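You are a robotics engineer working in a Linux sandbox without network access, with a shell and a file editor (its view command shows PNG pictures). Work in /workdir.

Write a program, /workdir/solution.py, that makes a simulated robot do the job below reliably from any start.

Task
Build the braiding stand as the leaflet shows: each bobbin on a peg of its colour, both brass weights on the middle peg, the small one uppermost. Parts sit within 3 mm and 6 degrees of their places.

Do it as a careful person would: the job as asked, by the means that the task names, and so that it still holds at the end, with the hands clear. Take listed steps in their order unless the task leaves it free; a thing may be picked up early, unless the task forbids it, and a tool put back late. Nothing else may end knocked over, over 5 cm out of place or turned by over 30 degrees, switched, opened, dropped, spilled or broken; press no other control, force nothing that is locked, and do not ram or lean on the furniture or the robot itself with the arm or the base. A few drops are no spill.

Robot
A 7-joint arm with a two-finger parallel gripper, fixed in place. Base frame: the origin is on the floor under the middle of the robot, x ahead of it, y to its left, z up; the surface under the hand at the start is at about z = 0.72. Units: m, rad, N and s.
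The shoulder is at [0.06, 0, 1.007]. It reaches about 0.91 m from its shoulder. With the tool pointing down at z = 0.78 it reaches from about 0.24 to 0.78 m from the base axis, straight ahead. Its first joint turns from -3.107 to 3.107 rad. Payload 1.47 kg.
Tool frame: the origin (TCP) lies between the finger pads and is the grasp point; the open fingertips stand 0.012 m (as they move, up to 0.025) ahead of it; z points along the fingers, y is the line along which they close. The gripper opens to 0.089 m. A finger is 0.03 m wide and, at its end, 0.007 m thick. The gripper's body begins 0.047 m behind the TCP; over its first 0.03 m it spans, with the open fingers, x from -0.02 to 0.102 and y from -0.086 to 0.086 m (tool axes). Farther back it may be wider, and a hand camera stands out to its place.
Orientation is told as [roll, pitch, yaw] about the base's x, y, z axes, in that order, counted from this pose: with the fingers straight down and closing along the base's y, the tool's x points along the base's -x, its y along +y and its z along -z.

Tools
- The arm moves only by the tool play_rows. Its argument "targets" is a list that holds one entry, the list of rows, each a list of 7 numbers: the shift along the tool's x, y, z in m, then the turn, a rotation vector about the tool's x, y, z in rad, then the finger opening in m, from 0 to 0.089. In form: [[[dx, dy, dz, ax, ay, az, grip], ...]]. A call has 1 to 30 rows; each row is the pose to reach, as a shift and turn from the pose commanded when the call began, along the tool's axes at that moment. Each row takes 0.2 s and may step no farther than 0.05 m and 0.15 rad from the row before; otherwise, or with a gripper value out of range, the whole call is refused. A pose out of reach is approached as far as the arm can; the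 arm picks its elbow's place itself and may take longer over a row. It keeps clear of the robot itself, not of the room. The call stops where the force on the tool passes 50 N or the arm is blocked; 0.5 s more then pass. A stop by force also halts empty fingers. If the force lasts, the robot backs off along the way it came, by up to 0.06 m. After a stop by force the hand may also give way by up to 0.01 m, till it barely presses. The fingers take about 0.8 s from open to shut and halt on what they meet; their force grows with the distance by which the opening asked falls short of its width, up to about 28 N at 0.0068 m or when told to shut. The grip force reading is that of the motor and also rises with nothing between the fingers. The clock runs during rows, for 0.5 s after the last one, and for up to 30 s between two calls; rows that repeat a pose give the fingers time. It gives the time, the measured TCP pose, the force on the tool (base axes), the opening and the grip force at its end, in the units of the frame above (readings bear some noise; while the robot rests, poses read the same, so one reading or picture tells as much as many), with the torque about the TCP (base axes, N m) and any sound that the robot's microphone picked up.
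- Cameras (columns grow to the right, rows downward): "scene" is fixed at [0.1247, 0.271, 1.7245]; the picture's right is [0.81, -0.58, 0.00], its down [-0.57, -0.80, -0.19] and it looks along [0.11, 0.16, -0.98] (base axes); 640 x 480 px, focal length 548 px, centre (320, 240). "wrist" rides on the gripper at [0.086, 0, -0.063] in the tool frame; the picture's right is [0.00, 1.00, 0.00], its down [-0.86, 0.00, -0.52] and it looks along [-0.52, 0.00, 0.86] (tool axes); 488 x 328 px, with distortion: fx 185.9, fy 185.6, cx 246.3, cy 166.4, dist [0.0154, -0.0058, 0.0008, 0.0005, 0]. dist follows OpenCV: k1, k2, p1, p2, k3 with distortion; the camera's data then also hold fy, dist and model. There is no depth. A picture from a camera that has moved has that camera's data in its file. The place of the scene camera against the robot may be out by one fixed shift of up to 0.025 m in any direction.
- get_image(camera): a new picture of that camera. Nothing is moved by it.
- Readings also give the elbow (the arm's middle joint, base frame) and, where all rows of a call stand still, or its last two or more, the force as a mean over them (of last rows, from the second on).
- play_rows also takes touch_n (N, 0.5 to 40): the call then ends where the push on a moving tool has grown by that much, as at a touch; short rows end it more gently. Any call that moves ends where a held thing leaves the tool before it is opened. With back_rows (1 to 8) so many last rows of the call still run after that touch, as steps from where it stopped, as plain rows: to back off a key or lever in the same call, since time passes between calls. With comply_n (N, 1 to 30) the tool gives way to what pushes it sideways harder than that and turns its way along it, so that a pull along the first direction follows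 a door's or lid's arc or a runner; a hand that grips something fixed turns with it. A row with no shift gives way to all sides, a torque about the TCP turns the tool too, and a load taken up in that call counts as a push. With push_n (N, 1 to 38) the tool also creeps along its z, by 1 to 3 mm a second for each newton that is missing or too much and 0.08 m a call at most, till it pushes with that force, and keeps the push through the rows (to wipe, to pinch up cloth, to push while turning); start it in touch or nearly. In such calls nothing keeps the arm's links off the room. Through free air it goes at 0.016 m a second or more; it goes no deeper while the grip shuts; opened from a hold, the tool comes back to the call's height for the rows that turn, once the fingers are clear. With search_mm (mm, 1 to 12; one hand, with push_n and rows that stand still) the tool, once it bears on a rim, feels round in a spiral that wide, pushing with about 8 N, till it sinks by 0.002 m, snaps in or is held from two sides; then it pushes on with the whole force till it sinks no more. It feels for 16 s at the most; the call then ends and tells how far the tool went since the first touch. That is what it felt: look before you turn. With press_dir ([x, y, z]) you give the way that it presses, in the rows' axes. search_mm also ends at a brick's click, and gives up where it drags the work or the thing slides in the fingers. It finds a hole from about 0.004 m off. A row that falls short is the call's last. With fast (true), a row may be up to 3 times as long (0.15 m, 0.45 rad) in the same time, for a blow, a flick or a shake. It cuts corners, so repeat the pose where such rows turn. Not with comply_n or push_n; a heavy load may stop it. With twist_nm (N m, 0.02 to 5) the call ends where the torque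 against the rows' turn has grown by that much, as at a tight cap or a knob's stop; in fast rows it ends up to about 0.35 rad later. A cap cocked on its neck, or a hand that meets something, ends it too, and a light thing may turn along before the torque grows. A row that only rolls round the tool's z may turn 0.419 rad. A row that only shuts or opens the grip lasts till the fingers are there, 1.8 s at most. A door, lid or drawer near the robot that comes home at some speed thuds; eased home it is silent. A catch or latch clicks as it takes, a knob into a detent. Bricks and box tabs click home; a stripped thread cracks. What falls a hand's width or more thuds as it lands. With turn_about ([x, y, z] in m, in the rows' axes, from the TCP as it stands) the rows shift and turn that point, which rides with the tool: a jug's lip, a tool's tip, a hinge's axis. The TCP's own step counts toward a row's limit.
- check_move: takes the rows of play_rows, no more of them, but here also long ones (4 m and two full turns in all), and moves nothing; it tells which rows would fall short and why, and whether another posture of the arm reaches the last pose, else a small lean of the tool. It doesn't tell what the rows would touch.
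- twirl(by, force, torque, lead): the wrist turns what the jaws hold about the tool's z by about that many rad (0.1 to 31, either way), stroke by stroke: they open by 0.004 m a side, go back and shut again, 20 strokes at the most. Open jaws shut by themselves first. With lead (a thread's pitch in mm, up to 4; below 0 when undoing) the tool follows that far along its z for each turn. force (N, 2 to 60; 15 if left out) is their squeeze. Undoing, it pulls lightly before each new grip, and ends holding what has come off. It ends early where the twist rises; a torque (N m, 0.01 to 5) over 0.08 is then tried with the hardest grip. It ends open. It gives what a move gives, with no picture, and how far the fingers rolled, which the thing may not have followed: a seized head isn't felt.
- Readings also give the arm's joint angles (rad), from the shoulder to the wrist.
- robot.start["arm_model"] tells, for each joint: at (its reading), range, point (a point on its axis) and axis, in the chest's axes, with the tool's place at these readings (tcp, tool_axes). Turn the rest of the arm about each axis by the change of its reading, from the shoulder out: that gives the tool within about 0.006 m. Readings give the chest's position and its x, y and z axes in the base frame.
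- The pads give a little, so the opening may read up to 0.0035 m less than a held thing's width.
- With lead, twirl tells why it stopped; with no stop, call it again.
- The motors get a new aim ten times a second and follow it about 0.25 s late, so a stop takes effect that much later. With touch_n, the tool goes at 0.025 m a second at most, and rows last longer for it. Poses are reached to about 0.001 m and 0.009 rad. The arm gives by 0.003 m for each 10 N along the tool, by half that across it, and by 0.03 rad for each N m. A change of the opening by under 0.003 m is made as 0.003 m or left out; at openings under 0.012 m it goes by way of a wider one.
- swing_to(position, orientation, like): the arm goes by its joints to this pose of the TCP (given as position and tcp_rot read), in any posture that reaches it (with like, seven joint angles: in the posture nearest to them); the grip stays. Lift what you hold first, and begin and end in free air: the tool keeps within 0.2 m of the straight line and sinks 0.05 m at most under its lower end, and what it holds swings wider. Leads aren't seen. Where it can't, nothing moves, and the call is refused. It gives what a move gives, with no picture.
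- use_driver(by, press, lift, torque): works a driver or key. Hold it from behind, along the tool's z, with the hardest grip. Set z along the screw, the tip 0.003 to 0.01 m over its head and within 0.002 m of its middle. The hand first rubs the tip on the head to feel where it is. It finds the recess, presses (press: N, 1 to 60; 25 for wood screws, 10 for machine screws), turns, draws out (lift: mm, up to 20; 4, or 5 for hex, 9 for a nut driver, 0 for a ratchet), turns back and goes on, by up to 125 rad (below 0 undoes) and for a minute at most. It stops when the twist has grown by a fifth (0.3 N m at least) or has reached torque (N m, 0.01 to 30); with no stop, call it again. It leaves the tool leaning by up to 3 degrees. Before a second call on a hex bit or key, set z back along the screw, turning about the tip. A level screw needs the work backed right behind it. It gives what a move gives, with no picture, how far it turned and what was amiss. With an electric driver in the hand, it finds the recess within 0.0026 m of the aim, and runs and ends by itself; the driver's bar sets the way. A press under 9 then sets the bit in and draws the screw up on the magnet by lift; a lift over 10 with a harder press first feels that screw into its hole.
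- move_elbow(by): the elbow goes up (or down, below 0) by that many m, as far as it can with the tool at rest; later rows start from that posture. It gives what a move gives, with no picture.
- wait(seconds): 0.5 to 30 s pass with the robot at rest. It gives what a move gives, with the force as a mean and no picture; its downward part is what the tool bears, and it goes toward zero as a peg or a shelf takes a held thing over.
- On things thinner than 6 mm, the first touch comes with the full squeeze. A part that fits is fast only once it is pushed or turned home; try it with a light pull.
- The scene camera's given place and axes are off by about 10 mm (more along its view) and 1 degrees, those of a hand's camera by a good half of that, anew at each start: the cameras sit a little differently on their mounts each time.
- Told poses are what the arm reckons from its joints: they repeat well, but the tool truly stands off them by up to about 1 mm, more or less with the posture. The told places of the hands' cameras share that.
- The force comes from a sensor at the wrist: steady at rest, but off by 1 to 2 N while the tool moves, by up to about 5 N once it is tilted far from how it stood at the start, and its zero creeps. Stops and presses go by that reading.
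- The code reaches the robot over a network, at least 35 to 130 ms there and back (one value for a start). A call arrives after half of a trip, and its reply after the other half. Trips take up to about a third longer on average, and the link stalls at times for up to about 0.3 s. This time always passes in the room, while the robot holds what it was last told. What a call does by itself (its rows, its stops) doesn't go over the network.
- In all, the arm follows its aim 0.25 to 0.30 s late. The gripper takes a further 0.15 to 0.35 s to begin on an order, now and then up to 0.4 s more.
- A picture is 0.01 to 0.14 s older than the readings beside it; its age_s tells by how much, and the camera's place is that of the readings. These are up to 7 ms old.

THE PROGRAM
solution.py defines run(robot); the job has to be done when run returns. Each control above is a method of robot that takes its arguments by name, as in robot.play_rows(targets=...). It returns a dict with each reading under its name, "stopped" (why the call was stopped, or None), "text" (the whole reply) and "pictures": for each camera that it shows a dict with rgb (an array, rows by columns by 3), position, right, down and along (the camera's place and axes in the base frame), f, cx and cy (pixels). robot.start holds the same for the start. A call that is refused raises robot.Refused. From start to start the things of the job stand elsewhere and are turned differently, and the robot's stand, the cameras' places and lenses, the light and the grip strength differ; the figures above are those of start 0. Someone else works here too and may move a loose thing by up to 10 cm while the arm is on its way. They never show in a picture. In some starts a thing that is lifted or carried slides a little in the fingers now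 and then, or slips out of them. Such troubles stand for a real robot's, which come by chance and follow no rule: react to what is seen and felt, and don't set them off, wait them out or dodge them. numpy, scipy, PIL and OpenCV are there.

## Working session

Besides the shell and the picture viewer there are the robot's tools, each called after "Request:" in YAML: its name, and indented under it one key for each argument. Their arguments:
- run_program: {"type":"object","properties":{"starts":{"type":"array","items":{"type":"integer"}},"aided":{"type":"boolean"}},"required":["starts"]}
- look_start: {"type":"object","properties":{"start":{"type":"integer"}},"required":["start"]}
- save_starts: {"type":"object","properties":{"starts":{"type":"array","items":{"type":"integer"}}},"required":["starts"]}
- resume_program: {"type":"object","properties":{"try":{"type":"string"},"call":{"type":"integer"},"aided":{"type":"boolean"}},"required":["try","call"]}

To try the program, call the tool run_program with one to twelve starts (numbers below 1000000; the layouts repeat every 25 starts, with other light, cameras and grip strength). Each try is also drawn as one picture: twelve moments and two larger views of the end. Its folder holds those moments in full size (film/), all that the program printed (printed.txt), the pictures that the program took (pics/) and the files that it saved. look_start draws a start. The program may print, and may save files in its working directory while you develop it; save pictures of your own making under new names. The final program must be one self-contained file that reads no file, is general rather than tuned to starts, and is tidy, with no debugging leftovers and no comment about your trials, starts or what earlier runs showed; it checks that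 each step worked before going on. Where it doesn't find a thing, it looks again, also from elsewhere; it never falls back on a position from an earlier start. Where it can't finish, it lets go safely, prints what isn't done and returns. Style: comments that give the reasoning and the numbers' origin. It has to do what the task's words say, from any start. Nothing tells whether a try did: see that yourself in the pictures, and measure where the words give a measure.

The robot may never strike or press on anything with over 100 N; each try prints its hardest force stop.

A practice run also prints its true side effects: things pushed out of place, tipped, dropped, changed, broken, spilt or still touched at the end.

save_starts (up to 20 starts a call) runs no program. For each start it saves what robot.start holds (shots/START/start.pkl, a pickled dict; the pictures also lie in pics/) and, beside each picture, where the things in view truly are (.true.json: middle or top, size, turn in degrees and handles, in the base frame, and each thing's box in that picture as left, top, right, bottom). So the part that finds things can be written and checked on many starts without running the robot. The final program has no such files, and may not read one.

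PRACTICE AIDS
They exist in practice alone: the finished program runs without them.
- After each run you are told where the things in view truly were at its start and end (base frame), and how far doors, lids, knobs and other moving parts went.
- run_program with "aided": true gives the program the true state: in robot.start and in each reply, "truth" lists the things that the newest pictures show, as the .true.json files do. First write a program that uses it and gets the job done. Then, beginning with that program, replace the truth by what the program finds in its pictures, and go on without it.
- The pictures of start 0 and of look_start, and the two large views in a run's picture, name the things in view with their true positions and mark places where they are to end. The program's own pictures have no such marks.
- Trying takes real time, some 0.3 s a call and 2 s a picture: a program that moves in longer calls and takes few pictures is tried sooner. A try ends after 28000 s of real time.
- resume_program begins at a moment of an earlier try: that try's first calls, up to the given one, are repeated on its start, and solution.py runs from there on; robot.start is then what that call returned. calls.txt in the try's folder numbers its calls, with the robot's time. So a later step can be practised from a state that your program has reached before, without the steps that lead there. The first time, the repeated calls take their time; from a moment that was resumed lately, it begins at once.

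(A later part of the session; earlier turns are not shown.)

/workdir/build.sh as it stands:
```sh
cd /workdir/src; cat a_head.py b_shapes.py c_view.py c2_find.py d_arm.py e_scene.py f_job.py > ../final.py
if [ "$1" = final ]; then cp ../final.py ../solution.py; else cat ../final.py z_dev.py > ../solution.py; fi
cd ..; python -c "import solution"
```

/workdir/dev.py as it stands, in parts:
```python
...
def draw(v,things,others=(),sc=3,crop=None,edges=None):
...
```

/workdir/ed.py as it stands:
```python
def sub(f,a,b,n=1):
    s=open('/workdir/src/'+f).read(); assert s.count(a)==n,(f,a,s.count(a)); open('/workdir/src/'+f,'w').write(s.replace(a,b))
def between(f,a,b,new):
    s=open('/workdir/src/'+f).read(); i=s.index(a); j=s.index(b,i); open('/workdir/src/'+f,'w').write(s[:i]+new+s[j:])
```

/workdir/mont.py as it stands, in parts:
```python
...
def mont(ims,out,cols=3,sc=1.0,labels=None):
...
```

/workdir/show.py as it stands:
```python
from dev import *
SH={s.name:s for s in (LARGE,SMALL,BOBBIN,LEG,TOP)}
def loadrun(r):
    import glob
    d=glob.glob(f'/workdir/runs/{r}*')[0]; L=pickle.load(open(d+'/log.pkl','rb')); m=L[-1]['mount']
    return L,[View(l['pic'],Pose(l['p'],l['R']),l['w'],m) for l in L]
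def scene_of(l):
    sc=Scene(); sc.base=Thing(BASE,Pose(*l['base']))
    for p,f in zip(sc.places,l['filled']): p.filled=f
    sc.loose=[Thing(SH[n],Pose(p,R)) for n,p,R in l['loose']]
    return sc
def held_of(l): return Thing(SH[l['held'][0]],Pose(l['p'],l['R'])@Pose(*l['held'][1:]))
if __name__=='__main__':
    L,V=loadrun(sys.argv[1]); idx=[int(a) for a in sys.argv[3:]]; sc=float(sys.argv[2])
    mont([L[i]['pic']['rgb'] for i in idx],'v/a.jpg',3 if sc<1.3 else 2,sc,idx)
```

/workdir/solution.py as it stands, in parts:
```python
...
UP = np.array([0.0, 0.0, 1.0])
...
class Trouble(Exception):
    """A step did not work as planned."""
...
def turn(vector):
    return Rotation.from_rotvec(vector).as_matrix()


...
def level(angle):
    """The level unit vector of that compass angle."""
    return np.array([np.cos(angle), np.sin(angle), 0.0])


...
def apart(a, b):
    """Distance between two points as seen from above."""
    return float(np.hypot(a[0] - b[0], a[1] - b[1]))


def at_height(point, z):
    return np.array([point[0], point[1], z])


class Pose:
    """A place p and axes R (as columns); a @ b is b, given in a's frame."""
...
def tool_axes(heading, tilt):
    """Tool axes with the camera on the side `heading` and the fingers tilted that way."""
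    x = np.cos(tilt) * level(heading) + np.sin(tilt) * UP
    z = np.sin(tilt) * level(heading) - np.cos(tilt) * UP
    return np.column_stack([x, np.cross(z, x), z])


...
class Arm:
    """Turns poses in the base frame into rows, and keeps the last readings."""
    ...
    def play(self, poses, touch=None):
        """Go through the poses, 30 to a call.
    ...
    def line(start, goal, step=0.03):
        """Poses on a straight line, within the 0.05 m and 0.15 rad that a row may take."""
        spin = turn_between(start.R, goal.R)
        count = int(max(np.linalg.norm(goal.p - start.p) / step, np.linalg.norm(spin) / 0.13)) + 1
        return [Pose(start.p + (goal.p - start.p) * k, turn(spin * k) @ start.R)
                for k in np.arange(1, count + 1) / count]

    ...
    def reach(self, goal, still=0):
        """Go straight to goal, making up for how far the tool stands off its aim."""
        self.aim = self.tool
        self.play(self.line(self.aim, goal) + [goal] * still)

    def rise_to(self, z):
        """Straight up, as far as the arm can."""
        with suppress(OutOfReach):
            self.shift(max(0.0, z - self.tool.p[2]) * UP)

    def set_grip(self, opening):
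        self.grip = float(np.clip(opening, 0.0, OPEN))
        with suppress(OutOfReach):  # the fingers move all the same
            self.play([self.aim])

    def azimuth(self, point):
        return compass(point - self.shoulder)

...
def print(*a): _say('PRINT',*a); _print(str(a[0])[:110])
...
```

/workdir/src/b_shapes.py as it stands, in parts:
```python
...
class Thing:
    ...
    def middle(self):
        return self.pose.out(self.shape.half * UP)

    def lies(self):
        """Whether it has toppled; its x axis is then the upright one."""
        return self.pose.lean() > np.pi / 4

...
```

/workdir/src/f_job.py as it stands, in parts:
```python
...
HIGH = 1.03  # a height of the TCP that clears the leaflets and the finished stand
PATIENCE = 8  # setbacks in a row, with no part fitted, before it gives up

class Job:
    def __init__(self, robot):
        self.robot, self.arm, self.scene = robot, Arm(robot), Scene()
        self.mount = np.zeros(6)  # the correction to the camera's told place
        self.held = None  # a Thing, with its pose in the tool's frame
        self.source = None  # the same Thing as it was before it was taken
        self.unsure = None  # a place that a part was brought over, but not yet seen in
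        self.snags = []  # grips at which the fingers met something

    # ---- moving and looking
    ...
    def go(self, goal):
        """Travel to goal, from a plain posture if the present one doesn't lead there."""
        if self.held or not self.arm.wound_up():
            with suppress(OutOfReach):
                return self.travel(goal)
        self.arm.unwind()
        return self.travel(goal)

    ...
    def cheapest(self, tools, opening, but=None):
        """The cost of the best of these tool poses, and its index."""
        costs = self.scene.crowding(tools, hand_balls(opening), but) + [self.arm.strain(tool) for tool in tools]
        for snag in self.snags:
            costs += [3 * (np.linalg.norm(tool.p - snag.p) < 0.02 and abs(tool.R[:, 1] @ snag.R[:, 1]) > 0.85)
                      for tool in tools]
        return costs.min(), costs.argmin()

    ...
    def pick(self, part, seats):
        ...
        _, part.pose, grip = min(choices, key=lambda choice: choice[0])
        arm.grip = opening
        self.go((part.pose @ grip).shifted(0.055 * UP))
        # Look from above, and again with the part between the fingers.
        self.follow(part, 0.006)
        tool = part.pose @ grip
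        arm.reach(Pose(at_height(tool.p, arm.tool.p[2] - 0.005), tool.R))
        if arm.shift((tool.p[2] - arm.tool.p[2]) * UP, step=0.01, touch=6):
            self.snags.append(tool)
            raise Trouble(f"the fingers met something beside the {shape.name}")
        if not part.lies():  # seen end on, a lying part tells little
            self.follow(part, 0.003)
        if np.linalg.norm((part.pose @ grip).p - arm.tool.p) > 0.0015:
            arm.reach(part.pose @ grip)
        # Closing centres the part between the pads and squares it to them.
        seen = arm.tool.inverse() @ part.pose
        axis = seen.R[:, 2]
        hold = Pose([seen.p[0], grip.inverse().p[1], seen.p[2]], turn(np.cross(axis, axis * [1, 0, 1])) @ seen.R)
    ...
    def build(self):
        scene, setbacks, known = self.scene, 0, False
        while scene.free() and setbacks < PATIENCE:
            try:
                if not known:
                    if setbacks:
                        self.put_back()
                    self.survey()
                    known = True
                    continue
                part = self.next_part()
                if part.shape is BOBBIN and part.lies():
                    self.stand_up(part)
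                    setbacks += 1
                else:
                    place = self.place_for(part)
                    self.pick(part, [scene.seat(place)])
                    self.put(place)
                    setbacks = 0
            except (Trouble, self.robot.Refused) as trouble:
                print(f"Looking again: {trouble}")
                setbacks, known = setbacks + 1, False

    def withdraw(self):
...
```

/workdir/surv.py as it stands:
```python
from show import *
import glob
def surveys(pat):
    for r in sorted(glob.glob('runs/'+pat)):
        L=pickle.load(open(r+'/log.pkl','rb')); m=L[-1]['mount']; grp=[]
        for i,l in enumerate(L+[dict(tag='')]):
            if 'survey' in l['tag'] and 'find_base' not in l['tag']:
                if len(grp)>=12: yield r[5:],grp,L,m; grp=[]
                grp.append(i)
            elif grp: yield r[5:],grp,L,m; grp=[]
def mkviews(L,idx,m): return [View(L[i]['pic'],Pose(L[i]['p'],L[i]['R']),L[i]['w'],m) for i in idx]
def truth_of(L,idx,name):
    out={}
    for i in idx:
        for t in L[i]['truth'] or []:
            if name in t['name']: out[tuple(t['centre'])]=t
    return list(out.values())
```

View /workdir/v/a.jpg

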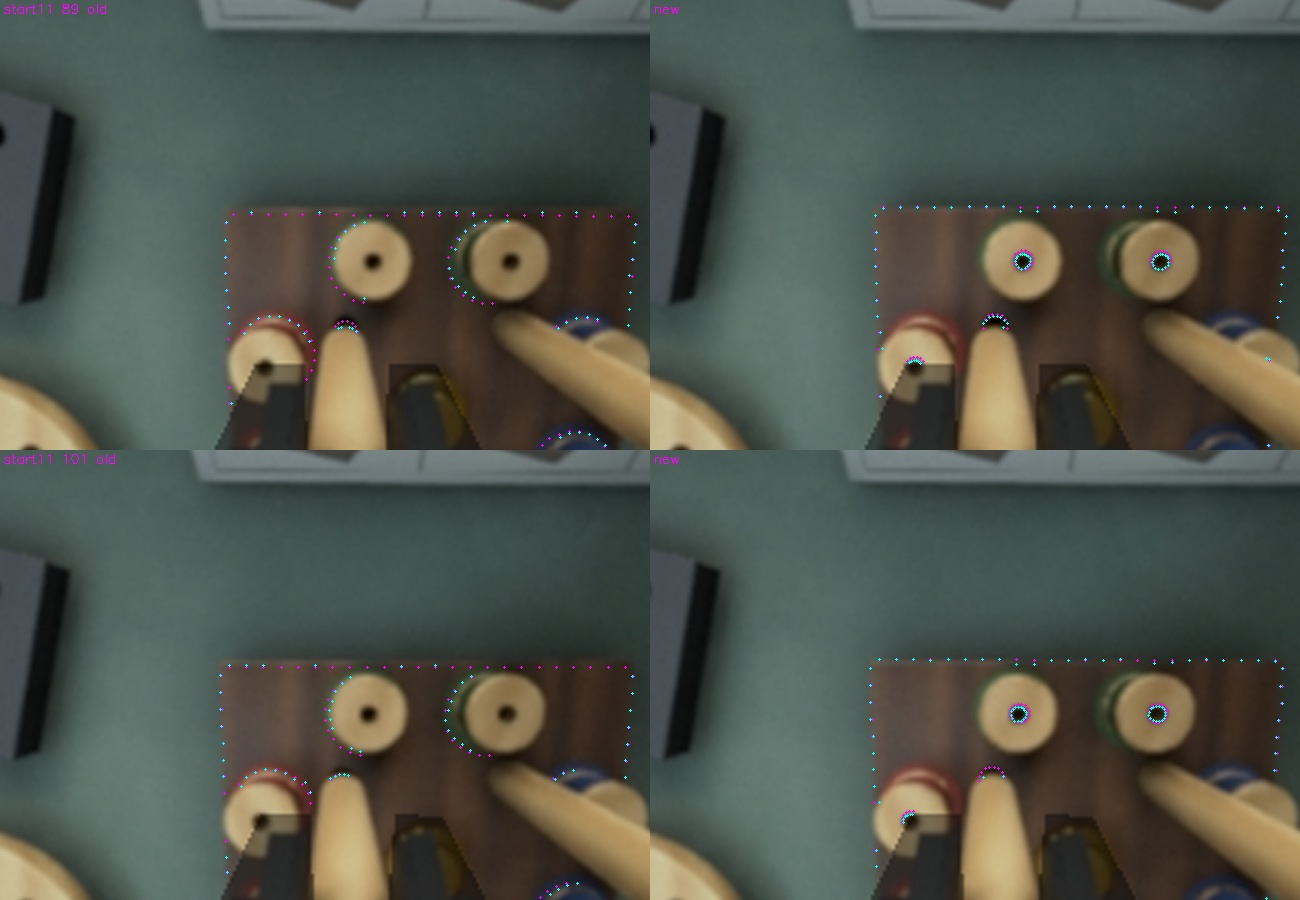

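```bash
cd /workdir && python - <<'E'
from ed import *
sub('f_job.py','''            self.snags.append(tool)
''','')
sub('f_job.py','''        self.snags = []  # grips at which the fingers met something
''','''        self.snags = []  # the tool's poses at troubles since the last part was fitted
''')
sub('f_job.py','''        for snag in self.snags:
            costs += [3 * (np.linalg.norm(tool.p - snag.p) < 0.02 and abs(tool.R[:, 1] @ snag.R[:, 1]) > 0.85)
                      for tool in tools]
''','''        for snag in self.snags:  # come from another side than the one that failed
            costs += [2 * (apart(tool.p, snag.p) < 0.02 and abs(tool.R[:, 1] @ snag.R[:, 1]) > 0.85) for tool in tools]
''')
sub('f_job.py','''                    setbacks = 0
''','''                    setbacks, self.snags = 0, []
''')
sub('f_job.py','''                print(f"Looking again: {trouble}")
''','''                print(f"Looking again: {trouble}")
                self.snags.append(self.arm.tool)
''')
sub('f_job.py','PATIENCE = 8','PATIENCE = 12')
E
cat > src/z_inject.py <<'E'

# ---- dev fault injection
PATIENCE=5
_rng=np.random.default_rng(); _done=set(); _drop=[None]
_play=Arm.play
def _play2(s,poses,touch=None):
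    if _drop[0] and len(poses)>8:
        k=int(len(poses)*_drop[0]); _drop[0]=None
        _play(s,poses[:k]); s.set_grip(s.width+.02); _play(s,[s.aim]*3); s.set_grip(0); raise Trouble('INJECTED drop')
    return _play(s,poses,touch)
Arm.play=_play2
_put=Job.put
def _put2(s,place):
    n=sum(p.filled for p in s.scene.places)
    if n in INJECT and n not in _done: _done.add(n); _drop[0]=_rng.uniform(*INJECT[n])
    _put(s,place)
    if n==DRAG:
        a=s.arm; b=s.scene.base.pose.p; az=a.azimuth(b); R=tool_axes(az+1.0,.2); a.grip=.045
        s.go(Pose(at_height(b,.84),R)); a.reach(Pose(at_height(b,.778),R)); a.set_grip(0)
        a.play(a.line(a.aim,Pose(a.aim.p-.035*level(az),turn(.15*UP)@a.aim.R),.004)); a.set_grip(.045); a.rise_to(.88)
Job.put=_put2
INJECT={4:(.7,.9),11:(.2,.7),14:(.3,.9)}; DRAG=7
E
cat >> build.sh <<'E'
if [ "$1" = inject ]; then cat src/z_inject.py >> solution.py; fi
E
sh build.sh inject; tail -3 solution.py
```

```text
        a.play(a.line(a.aim,Pose(a.aim.p-.035*level(az),turn(.15*UP)@a.aim.R),.004)); a.set_grip(.045); a.rise_to(.88)
Job.put=_put2
INJECT={4:(.7,.9),11:(.2,.7),14:(.3,.9)}; DRAG=7
```

Request:
run_program:
  starts: [11,23,39,19,5,7]
  aided: true

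```text
start 11: the program ran to its end; ended at 816 s after 396 calls; force stops 0; side effects: none; picture: runs/018_start11/film.png
truly, at the start (base frame, m): braiding stand base middle [0.463, 0.36, 0.747], turned -129.0 degrees; large counterweight middle [0.673, 0.249, 0.726], turned 85.0 degrees; small counterweight middle [0.348, 0.232, 0.726], turned -130.0 degrees; red braiding bobbin middle [0.704, 0.322, 0.738], turned -30.0 degrees; red braiding bobbin middle [0.615, 0.031, 0.738], turned 63.0 degrees; yellow braiding bobbin middle [0.477, 0.01, 0.738], turned 165.0 degrees; yellow braiding bobbin middle [0.769, 0.183, 0.738], turned 4.0 degrees; blue braiding bobbin middle [0.453, 0.096, 0.738], turned 84.0 degrees; blue braiding bobbin middle [0.492, 0.164, 0.738], turned 23.0 degrees; green braiding bobbin middle [0.559, 0.238, 0.738], turned -112.0 degrees; green braiding bobbin middle [0.696, 0.109, 0.738], turned 40.0 degrees; braiding stand leg middle [0.297, 0.62, 0.821], turned -53.0 degrees; braiding stand leg middle [0.345, 0.655, 0.821], turned -53.0 degrees; braiding stand leg middle [0.338, 0.565, 0.821], turned -53.0 degrees; braiding stand leg middle [0.386, 0.601, 0.821], turned -53.0 degrees; braiding stand top middle [0.233, 0.468, 0.743], turned 48.0 degrees
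truly, at the end (base frame, m): braiding stand base middle [0.441, 0.34, 0.747], turned -130.0 degrees; large counterweight middle [0.44, 0.34, 0.75], turned 93.0 degrees; small counterweight middle [0.44, 0.339, 0.763], turned -29.0 degrees; red braiding bobbin middle [0.362, 0.368, 0.762], turned 29.0 degrees; red braiding bobbin middle [0.401, 0.413, 0.762], turned 113.0 degrees; yellow braiding bobbin middle [0.413, 0.261, 0.762], turned 85.0 degrees; yellow braiding bobbin middle [0.368, 0.3, 0.762], turned -6.0 degrees; blue braiding bobbin middle [0.481, 0.266, 0.762], turned 153.0 degrees; blue braiding bobbin middle [0.52, 0.312, 0.762], turned 13.0 degrees; green braiding bobbin middle [0.469, 0.419, 0.762], turned -83.0 degrees; green braiding bobbin middle [0.514, 0.379, 0.762], turned -173.0 degrees; braiding stand leg middle [0.297, 0.62, 0.821], turned -53.0 degrees; braiding stand leg middle [0.345, 0.655, 0.821], turned -53.0 degrees; braiding stand leg middle [0.445, 0.281, 0.819], turned -74.0 degrees; braiding stand leg middle [0.405, 0.468, 0.751], turned -165.0 degrees; braiding stand top middle [0.233, 0.468, 0.743], turned 48.0 degrees
Looking again: INJECTED drop
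Looking again: the base is not where it was
Looking again: INJECTED drop
Looking again: the fingers met something beside the leg
Looking again: the fingers met something beside the leg
Looking again: the fingers met something beside the leg
Looking again: the fingers met something beside the leg
Not fitted: 3 x leg, 1 x top

start 23: the program ran to its end; ended at 790 s after 392 calls; force stops 0; side effects: none; picture: runs/018_start23/film.png
truly, at the start (base frame, m): braiding stand base middle [0.301, 0.412, 0.747], turned -45.0 degrees; large counterweight middle [0.37, 0.157, 0.726], turned 171.0 degrees; small counterweight middle [0.398, 0.566, 0.726], turned 13.0 degrees; red braiding bobbin middle [0.431, 0.092, 0.738], turned 42.0 degrees; red braiding bobbin middle [0.422, 0.205, 0.738], turned 78.0 degrees; yellow braiding bobbin middle [0.587, 0.181, 0.738], turned 163.0 degrees; yellow braiding bobbin middle [0.521, 0.202, 0.738], turned 78.0 degrees; blue braiding bobbin middle [0.48, 0.315, 0.738], turned -126.0 degrees; blue braiding bobbin middle [0.353, 0.249, 0.738], turned -46.0 degrees; green braiding bobbin middle [0.29, 0.2, 0.738], turned 146.0 degrees; green braiding bobbin middle [0.558, 0.33, 0.738], turned 87.0 degrees; braiding stand leg middle [0.147, 0.661, 0.821], turned -50.0 degrees; braiding stand leg middle [0.193, 0.7, 0.821], turned -50.0 degrees; braiding stand leg middle [0.191, 0.609, 0.821], turned -50.0 degrees; braiding stand leg middle [0.237, 0.648, 0.821], turned -50.0 degrees; braiding stand top middle [0.012, 0.517, 0.743], turned 96.0 degrees
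truly, at the end (base frame, m): braiding stand base middle [0.286, 0.387, 0.747], turned -44.0 degrees; large counterweight middle [0.285, 0.387, 0.75], turned 105.0 degrees; small counterweight middle [0.286, 0.387, 0.763], turned -22.0 degrees; red braiding bobbin middle [0.253, 0.31, 0.762], turned 46.0 degrees; red braiding bobbin middle [0.21, 0.352, 0.762], turned -146.0 degrees; yellow braiding bobbin middle [0.321, 0.311, 0.762], turned -76.0 degrees; yellow braiding bobbin middle [0.362, 0.354, 0.762], turned 143.0 degrees; blue braiding bobbin middle [0.362, 0.422, 0.762], turned -61.0 degrees; blue braiding bobbin middle [0.318, 0.463, 0.762], turned -54.0 degrees; green braiding bobbin middle [0.25, 0.463, 0.762], turned 92.0 degrees; green braiding bobbin middle [0.209, 0.42, 0.762], turned -158.0 degrees; braiding stand leg middle [0.147, 0.661, 0.821], turned -50.0 degrees; braiding stand leg middle [0.193, 0.7, 0.821], turned -50.0 degrees; braiding stand leg middle [0.286, 0.328, 0.819], turned -74.0 degrees; braiding stand leg middle [0.353, 0.564, 0.73], turned 178.0 degrees; braiding stand top middle [0.012, 0.517, 0.743], turned 96.0 degrees
Looking again: the bobbin is not where it was
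Looking again: INJECTED drop
Looking again: the base is not where it was
Looking again: INJECTED drop
Looking again: the fingers met something beside the leg
Looking again: the fingers met something beside the leg
Looking again: the arm can't rise
Looking again: the arm can't rise
Not fitted: 3 x leg, 1 x top

start 39: the program ran to its end; ended at 752 s after 320 calls; force stops 0; side effects: none; picture: runs/018_start39/film.png
truly, at the start (base frame, m): braiding stand base middle [0.367, 0.368, 0.747], turned -49.0 degrees; large counterweight middle [0.192, 0.286, 0.726], turned 111.0 degrees; small counterweight middle [0.455, 0.23, 0.726], turned 85.0 degrees; red braiding bobbin middle [0.434, 0.146, 0.738], turned 171.0 degrees; red braiding bobbin middle [0.327, 0.178, 0.738], turned -148.0 degrees; yellow braiding bobbin middle [0.643, 0.118, 0.738], turned -92.0 degrees; yellow braiding bobbin middle [0.491, 0.474, 0.738], turned 83.0 degrees; blue braiding bobbin middle [0.595, 0.345, 0.738], turned -136.0 degrees; blue braiding bobbin middle [0.529, 0.241, 0.738], turned 11.0 degrees; green braiding bobbin middle [0.549, 0.048, 0.738], turned 116.0 degrees; green braiding bobbin middle [0.511, -0.025, 0.738], turned -1.0 degrees; braiding stand leg middle [0.261, 0.575, 0.821], turned -48.0 degrees; braiding stand leg middle [0.305, 0.616, 0.821], turned -48.0 degrees; braiding stand leg middle [0.306, 0.525, 0.821], turned -48.0 degrees; braiding stand leg middle [0.351, 0.565, 0.821], turned -48.0 degrees; braiding stand top middle [0.148, 0.511, 0.743], turned -136.0 degrees
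truly, at the end (base frame, m): braiding stand base middle [0.348, 0.344, 0.747], turned -49.0 degrees; large counterweight middle [0.348, 0.344, 0.75], turned 127.0 degrees; small counterweight middle [0.348, 0.344, 0.763], turned 26.0 degrees; red braiding bobbin middle [0.269, 0.317, 0.762], turned -59.0 degrees; red braiding bobbin middle [0.326, 0.178, 0.738], turned -148.0 degrees; yellow braiding bobbin middle [0.457, 0.279, 0.736], turned -143.0 degrees; yellow braiding bobbin middle [0.376, 0.266, 0.762], turned 54.0 degrees; blue braiding bobbin middle [0.387, 0.418, 0.762], turned -166.0 degrees; blue braiding bobbin middle [0.426, 0.373, 0.762], turned 132.0 degrees; green braiding bobbin middle [0.32, 0.423, 0.762], turned 86.0 degrees; green braiding bobbin middle [0.274, 0.384, 0.762], turned -31.0 degrees; braiding stand leg middle [0.261, 0.575, 0.821], turned -48.0 degrees; braiding stand leg middle [0.305, 0.616, 0.821], turned -48.0 degrees; braiding stand leg middle [0.306, 0.525, 0.821], turned -48.0 degrees; braiding stand leg middle [0.351, 0.565, 0.821], turned -48.0 degrees; braiding stand top middle [0.148, 0.511, 0.743], turned -136.0 degrees
Looking again: INJECTED drop
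Looking again: the base is not where it was
Looking again: the fingers met something beside the bobbin
Looking again: the fingers met something beside the bobbin
Looking again: the fingers met something beside the bobbin
Looking again: the fingers met something beside the bobbin
Not fitted: 2 x bobbin, 4 x leg, 1 x top

start 19: the program ran to its end; ended at 1283 s after 431 calls; force stops 0; side effects: none; picture: runs/018_start19/film.png
truly, at the start (base frame, m): braiding stand base middle [0.48, -0.025, 0.747], turned -90.0 degrees; large counterweight middle [0.31, -0.144, 0.726], turned 164.0 degrees; small counterweight middle [0.405, 0.118, 0.726], turned 161.0 degrees; red braiding bobbin middle [0.309, -0.417, 0.738], turned -110.0 degrees; red braiding bobbin middle [0.388, -0.331, 0.738], turned -53.0 degrees; yellow braiding bobbin middle [0.425, -0.183, 0.738], turned 112.0 degrees; yellow braiding bobbin middle [0.621, -0.331, 0.738], turned -83.0 degrees; blue braiding bobbin middle [0.287, 0.005, 0.738], turned 114.0 degrees; blue braiding bobbin middle [0.484, -0.209, 0.738], turned 8.0 degrees; green braiding bobbin middle [0.599, -0.172, 0.738], turned 67.0 degrees; green braiding bobbin middle [0.459, -0.268, 0.738], turned -7.0 degrees; braiding stand leg middle [0.562, 0.226, 0.821], turned -105.0 degrees; braiding stand leg middle [0.62, 0.211, 0.821], turned -105.0 degrees; braiding stand leg middle [0.545, 0.161, 0.821], turned -105.0 degrees; braiding stand leg middle [0.603, 0.145, 0.821], turned -105.0 degrees; braiding stand top middle [0.364, 0.269, 0.743], turned 176.0 degrees
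truly, at the end (base frame, m): braiding stand base middle [0.449, -0.022, 0.747], turned -90.0 degrees; large counterweight middle [0.448, -0.022, 0.75], turned -177.0 degrees; small counterweight middle [0.448, -0.021, 0.763], turned -85.0 degrees; red braiding bobbin middle [0.389, -0.041, 0.762], turned 15.0 degrees; red braiding bobbin middle [0.371, 0.009, 0.762], turned 97.0 degrees; yellow braiding bobbin middle [0.479, -0.1, 0.762], turned -157.0 degrees; yellow braiding bobbin middle [0.419, -0.099, 0.762], turned -92.0 degrees; blue braiding bobbin middle [0.527, -0.052, 0.762], turned 104.0 degrees; blue braiding bobbin middle [0.527, 0.008, 0.762], turned -33.0 degrees; green braiding bobbin middle [0.419, 0.056, 0.762], turned 176.0 degrees; green braiding bobbin middle [0.479, 0.056, 0.762], turned 53.0 degrees; braiding stand leg middle [0.562, 0.226, 0.821], turned -105.0 degrees; braiding stand leg middle [0.62, 0.211, 0.821], turned -105.0 degrees; braiding stand leg middle [0.545, 0.161, 0.821], turned -105.0 degrees; braiding stand leg middle [0.603, 0.145, 0.821], turned -105.0 degrees; braiding stand top middle [0.364, 0.269, 0.743], turned 176.0 degrees
Looking again: INJECTED drop
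Looking again: the base is not where it was
Looking again: no bobbin is in sight
Looking again: no bobbin is in sight
Looking again: no bobbin is in sight
Looking again: no bobbin is in sight
Looking again: no bobbin is in sight
Not fitted: 1 x bobbin, 4 x leg, 1 x top

start 5: the program ran to its end; ended at 998 s after 484 calls; force stops 0; side effects: none; picture: runs/018_start5/film.png
truly, at the start (base frame, m): braiding stand base middle [0.359, 0.414, 0.747], turned 59.0 degrees; large counterweight middle [0.187, 0.313, 0.726], turned -84.0 degrees; small counterweight middle [0.265, 0.19, 0.726], turned 50.0 degrees; red braiding bobbin middle [0.474, 0.153, 0.738], turned 163.0 degrees; red braiding bobbin middle [0.656, 0.295, 0.738], turned -43.0 degrees; yellow braiding bobbin middle [0.527, 0.27, 0.738], turned 159.0 degrees; yellow braiding bobbin middle [0.305, 0.225, 0.738], turned 71.0 degrees; blue braiding bobbin middle [0.259, 0.277, 0.738], turned 148.0 degrees; blue braiding bobbin middle [0.475, 0.038, 0.738], turned 4.0 degrees; green braiding bobbin middle [0.569, 0.167, 0.738], turned -159.0 degrees; green braiding bobbin middle [0.426, 0.112, 0.738], turned 113.0 degrees; braiding stand leg middle [0.205, 0.619, 0.821], turned -39.0 degrees; braiding stand leg middle [0.243, 0.666, 0.821], turned -39.0 degrees; braiding stand leg middle [0.258, 0.577, 0.821], turned -39.0 degrees; braiding stand leg middle [0.296, 0.623, 0.821], turned -39.0 degrees; braiding stand top middle [0.106, 0.526, 0.74], turned -138.0 degrees
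truly, at the end (base frame, m): braiding stand base middle [0.339, 0.388, 0.747], turned 60.0 degrees; red braiding bobbin middle [0.392, 0.324, 0.762], turned -53.0 degrees; yellow braiding bobbin middle [0.352, 0.471, 0.762], turned 119.0 degrees; yellow braiding bobbin middle [0.404, 0.441, 0.762], turned -48.0 degrees; blue braiding bobbin middle [0.257, 0.4, 0.762], turned 138.0 degrees; blue braiding bobbin middle [0.287, 0.453, 0.762], turned -26.0 degrees; green braiding bobbin middle [0.275, 0.336, 0.762], turned -81.0 degrees; green braiding bobbin middle [0.327, 0.306, 0.762], turned 23.0 degrees; braiding stand leg middle [0.397, 0.404, 0.819], turned -69.0 degrees; braiding stand leg middle [0.324, 0.445, 0.819], turned -41.0 degrees; braiding stand leg middle [0.355, 0.331, 0.819], turned -59.0 degrees; braiding stand leg middle [0.282, 0.372, 0.819], turned 30.0 degrees; braiding stand top middle [0.339, 0.389, 0.903], turned 150.0 degrees; rest block middle [0.178, 0.516, 0.727], turned -56.0 degrees; leg block middle [0.251, 0.621, 0.733], turned -39.0 degrees; leaflet middle [0.643, 0.553, 0.853], turned -52.0 degrees
Looking again: INJECTED drop
Looking again: the fingers met something beside the bobbin
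Looking again: INJECTED drop
Looking again: INJECTED drop
Looking again: no top is in sight
Looking again: no top is in sight
The stand is built.

start 7: the program ran to its end; ended at 880 s after 455 calls; force stops 0; side effects: none; picture: runs/018_start7/film.png
truly, at the start (base frame, m): braiding stand base middle [0.513, 0.191, 0.747], turned -87.0 degrees; large counterweight middle [0.336, 0.279, 0.726], turned -24.0 degrees; small counterweight middle [0.466, 0.044, 0.726], turned 9.0 degrees; red braiding bobbin middle [0.33, -0.06, 0.738], turned 137.0 degrees; red braiding bobbin middle [0.568, -0.169, 0.738], turned -80.0 degrees; yellow braiding bobbin middle [0.466, -0.077, 0.738], turned 13.0 degrees; yellow braiding bobbin middle [0.762, -0.072, 0.738], turned 157.0 degrees; blue braiding bobbin middle [0.346, 0.067, 0.738], turned 163.0 degrees; blue braiding bobbin middle [0.627, 0.007, 0.738], turned -155.0 degrees; green braiding bobbin middle [0.379, -0.167, 0.738], turned -15.0 degrees; green braiding bobbin middle [0.67, 0.199, 0.738], turned 110.0 degrees; braiding stand leg middle [0.538, 0.413, 0.821], turned -73.0 degrees; braiding stand leg middle [0.595, 0.431, 0.821], turned -73.0 degrees; braiding stand leg middle [0.558, 0.349, 0.821], turned -73.0 degrees; braiding stand leg middle [0.615, 0.366, 0.821], turned -73.0 degrees; braiding stand top middle [0.332, 0.464, 0.74], turned -167.0 degrees
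truly, at the end (base frame, m): braiding stand base middle [0.484, 0.179, 0.747], turned -88.0 degrees; red braiding bobbin middle [0.407, 0.146, 0.762], turned -30.0 degrees; red braiding bobbin middle [0.405, 0.206, 0.762], turned 52.0 degrees; yellow braiding bobbin middle [0.517, 0.102, 0.762], turned 6.0 degrees; yellow braiding bobbin middle [0.457, 0.1, 0.762], turned 139.0 degrees; blue braiding bobbin middle [0.561, 0.212, 0.762], turned 65.0 degrees; blue braiding bobbin middle [0.563, 0.151, 0.762], turned 106.0 degrees; green braiding bobbin middle [0.512, 0.258, 0.762], turned 76.0 degrees; green braiding bobbin middle [0.452, 0.256, 0.762], turned -179.0 degrees; braiding stand leg middle [0.527, 0.138, 0.819], turned -101.0 degrees; braiding stand leg middle [0.524, 0.222, 0.819], turned -111.0 degrees; braiding stand leg middle [0.443, 0.135, 0.819], turned -91.0 degrees; braiding stand leg middle [0.441, 0.219, 0.819], turned -99.0 degrees; braiding stand top middle [0.484, 0.179, 0.903], turned 92.0 degrees; leg block middle [0.576, 0.39, 0.733], turned -73.0 degrees; rest block middle [0.377, 0.421, 0.727], turned -87.0 degrees
Looking again: INJECTED drop
Looking again: the base is not where it was
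Looking again: INJECTED drop
Looking again: INJECTED drop
The stand is built.
```

```bash
cd /workdir; for s in 11 23 39; do echo == $s; grep -E "PICK|met some|rise|STOCK|stand_up.*STOP|shift<pick.*STOP|out of" runs/018_start$s/dev.txt | tail -13 | sed -E "s/\('(top|leg|bob)', [^)]*\),? ?//g; s/STOP.*/STOP/" | cut -c1-140; done; cat > t24.py <<'E'
from surv import *
ims=[];lab=[]
for r in ('018_start11','018_start23','018_start39'):
    L,V=loadrun(r)
    ii=[i for i,l in enumerate(L) if l['tag'].startswith('look<follow')]
    ii=[i for i in ii if any(t.lies() and apart(t.middle(),L[i]['p'])<.1 for t in scene_of(L[i]).loose)]
    for i in (ii[0],ii[-1]):
        sc=scene_of(L[i]); ims.append(draw(V[i],[t for t in sc.loose if t.lies()],sc=1)); lab.append(f'{r[9:]} {i}')
mont(ims,'v/a.jpg',2,1.2,lab)
E
python t24.py
```

```text
== 11
 660.3 STOCK [('legL', 0.405, 0.47, 0.752), ]
 660.3 ==== PICK leg [440.3, 387.9, 778.4] r 0.54
 684.8 #343 5 shift<pick [422.6, 426.4, 804.9] F [-0.6, 0.3, 1.0] w 37.3 q6 0.77 STOP
 684.8 PRINT Looking again: the fingers met something beside the leg
 724.0 STOCK [('legL', 0.404, 0.47, 0.753), ]
 724.0 ==== PICK leg [440.0, 388.9, 779.8] r 0.54
 747.5 #368 5 shift<pick [422.3, 428.1, 804.4] F [-0.8, -0.1, 0.8] w 37.3 q6 0.78 STOP
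 747.5 PRINT Looking again: the fingers met something beside the leg
 786.6 STOCK [('legL', 0.404, 0.47, 0.752), ]
 786.6 ==== PICK leg [440.4, 388.8, 779.2] r 0.54
 811.2 #393 5 shift<pick [423.8, 425.4, 805.8] F [-0.2, -0.3, 0.0] w 37.3 q6 0.78 STOP
 811.2 PRINT Looking again: the fingers met something beside the leg
 816.1 #396 6 shift<rise_to<<lambda> [423.6, 423.5, 1029.9] F [-0.7, -0.5, -1.2] w 49.1 q6 1.29  
== 23
 670.2 STOCK [('legL', 0.353, 0.564, 0.73), ]
 670.2 ==== PICK leg [349.6, 470.8, 730.4] r 0.55
 698.7 #351 5 shift<pick [348.6, 509.2, 755.7] F [-0.3, 1.7, -0.1] w 36.8 q6 0.40 STOP
 698.7 PRINT Looking again: the fingers met something beside the leg
 740.5 STOCK [('legL', 0.353, 0.564, 0.73), ]
 740.5 ==== PICK leg [349.5, 471.0, 731.8] r 0.55
 768.0 #377 6 shift<pick [349.4, 508.3, 756.9] F [-0.4, 1.3, 0.4] w 36.8 q6 0.68 STOP
 768.0 PRINT Looking again: the fingers met something beside the leg
 783.2 #384 1 shift<rise_to<unwind [343.3, 348.4, 1030.1] F [-0.3, -0.0, -0.2] w 88.8 q6 0.78  
 784.0 PRINT Looking again: the arm can't rise
 786.5 #388 1 shift<rise_to<unwind [343.3, 348.6, 1033.2] F [-0.4, -0.1, -0.2] w 88.8 q6 0.79  
 787.3 PRINT Looking again: the arm can't rise
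 789.7 #392 1 shift<rise_to<<lambda> [343.3, 348.6, 1033.2] F [-0.4, -0.1, -0.2] w 88.8 q6 0.79  
== 39
 535.0 STOCK [('bobL', 0.457, 0.279, 0.737)]
 535.0 ==== PICK bobbin [468.4, 264.6, 737.0] r 0.49
 578.9 #267 5 shift<pick [460.2, 274.5, 758.4] F [-0.1, -0.9, 1.4] w 52.1 q6 0.78 STOP
 578.9 PRINT Looking again: the fingers met something beside the bobbin
 618.1 STOCK [('bobL', 0.457, 0.279, 0.737)]
 618.1 ==== PICK bobbin [468.1, 264.6, 737.0] r 0.49
 662.8 #292 5 shift<pick [460.4, 274.4, 757.9] F [-0.2, -0.4, -0.2] w 52.1 q6 0.87 STOP
 662.8 PRINT Looking again: the fingers met something beside the bobbin
 702.0 STOCK [('bobL', 0.457, 0.279, 0.737)]
 702.0 ==== PICK bobbin [468.0, 264.8, 737.0] r 0.49
 746.6 #317 5 shift<pick [460.7, 275.5, 758.8] F [-0.3, -1.4, 0.9] w 52.1 q6 1.03 STOP
 746.6 PRINT Looking again: the fingers met something beside the bobbin
 751.9 #320 8 shift<rise_to<<lambda> [460.5, 274.5, 1030.4] F [-0.5, 0.1, 0.4] w 64.1 q6 1.43  
```

View /workdir/v/a.jpg

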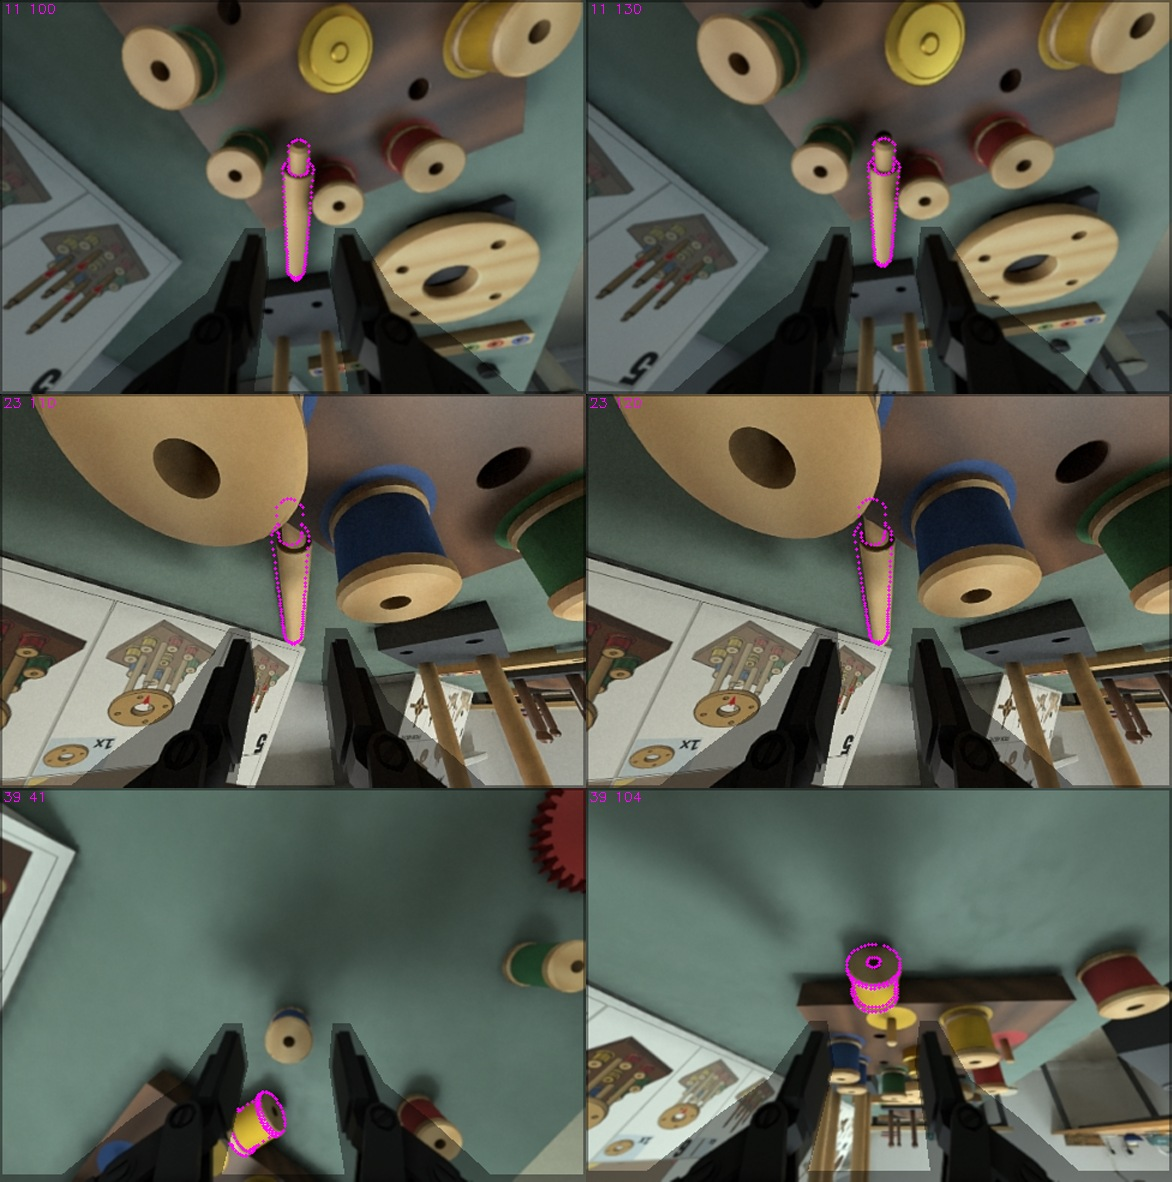

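```bash
cd /workdir && grep -A9 "768.0 PRINT" runs/018_start23/dev.txt | cut -c1-190 | tail -7; cat > t24.py <<'E'
from surv import *
ims=[];lab=[]
for r,name,n in (('018_start5','top',14),('018_start7','top',14),('018_start19','bobbin',9)):
    L,V=loadrun(r)
    ii=[i for i,l in enumerate(L) if l['tag'].startswith('look<survey') and sum(l['filled'])==n]
    print(r,[(t['centre'],t['tilt']) for t in truth_of(L,ii[:3],name) if name=='top' or t['centre'][0]==.389])
    for i in ii[:2]: ims.append(V[i].rgb.astype(np.uint8)); lab.append(f'{r[9:]} {i}')
mont(ims,'v/a.jpg',2,1,lab)
E
python t24.py; grep -E "STOCK|PICK top" runs/018_start5/dev.txt | tail -9 | cut -c1-100
```

```text
 777.7 #380 30 travel<view_from [463.4, 251.3, 1029.4] F [-0.4, 0.2, -0.1] w 88.8 q [2.7, 0.4, -2.2, 2.2, 0.2, 0.9, 0.3]  
 779.8 #381 7 travel<view_from [466.6, 191.2, 1029.1] F [-0.4, 0.0, -0.2] w 88.8 q [2.8, 0.6, -2.4, 2.5, 0.7, 0.7, -0.5]  
 779.8 #382 PIC 121 look<view_from<survey
 782.4 #383 14 travel<view_from [343.1, 348.6, 1030.0] F [-0.3, -0.2, -0.1] w 88.8 q [3.1, 0.7, -2.3, 2.5, 0.9, 0.8, -0.6] row 10 (row 10: the arm would meet the robot's body; short by 0.015
 783.2 #384 1 shift<rise_to<unwind [343.3, 348.4, 1030.1] F [-0.3, -0.0, -0.2] w 88.8 q6 0.78  
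 784.0 #385 4 reach<unwind [343.3, 348.4, 1033.0] F [-0.4, 0.0, -0.2] w 88.8 q6 0.79 row 1 (row 1: the arm would meet the robot's body; short by 0.024 m and 0.0 rad)  
 784.0 PRINT Looking again: the arm can't rise
018_start5 [([0.314, 0.459, 0.789], 0)]
018_start7 [([0.437, 0.365, 0.74], 8)]
018_start19 [([0.389, -0.041, 0.762], 0)]
 753.7 STOCK []
 777.0 STOCK []
 827.5 STOCK []
 845.7 STOCK []
 868.9 STOCK []
 919.1 STOCK []
 937.7 STOCK []
 960.4 STOCK [('top', 0.313, 0.459)]
 960.4 ==== PICK top [313.5, 459.5, 781.0] r 0.52
```

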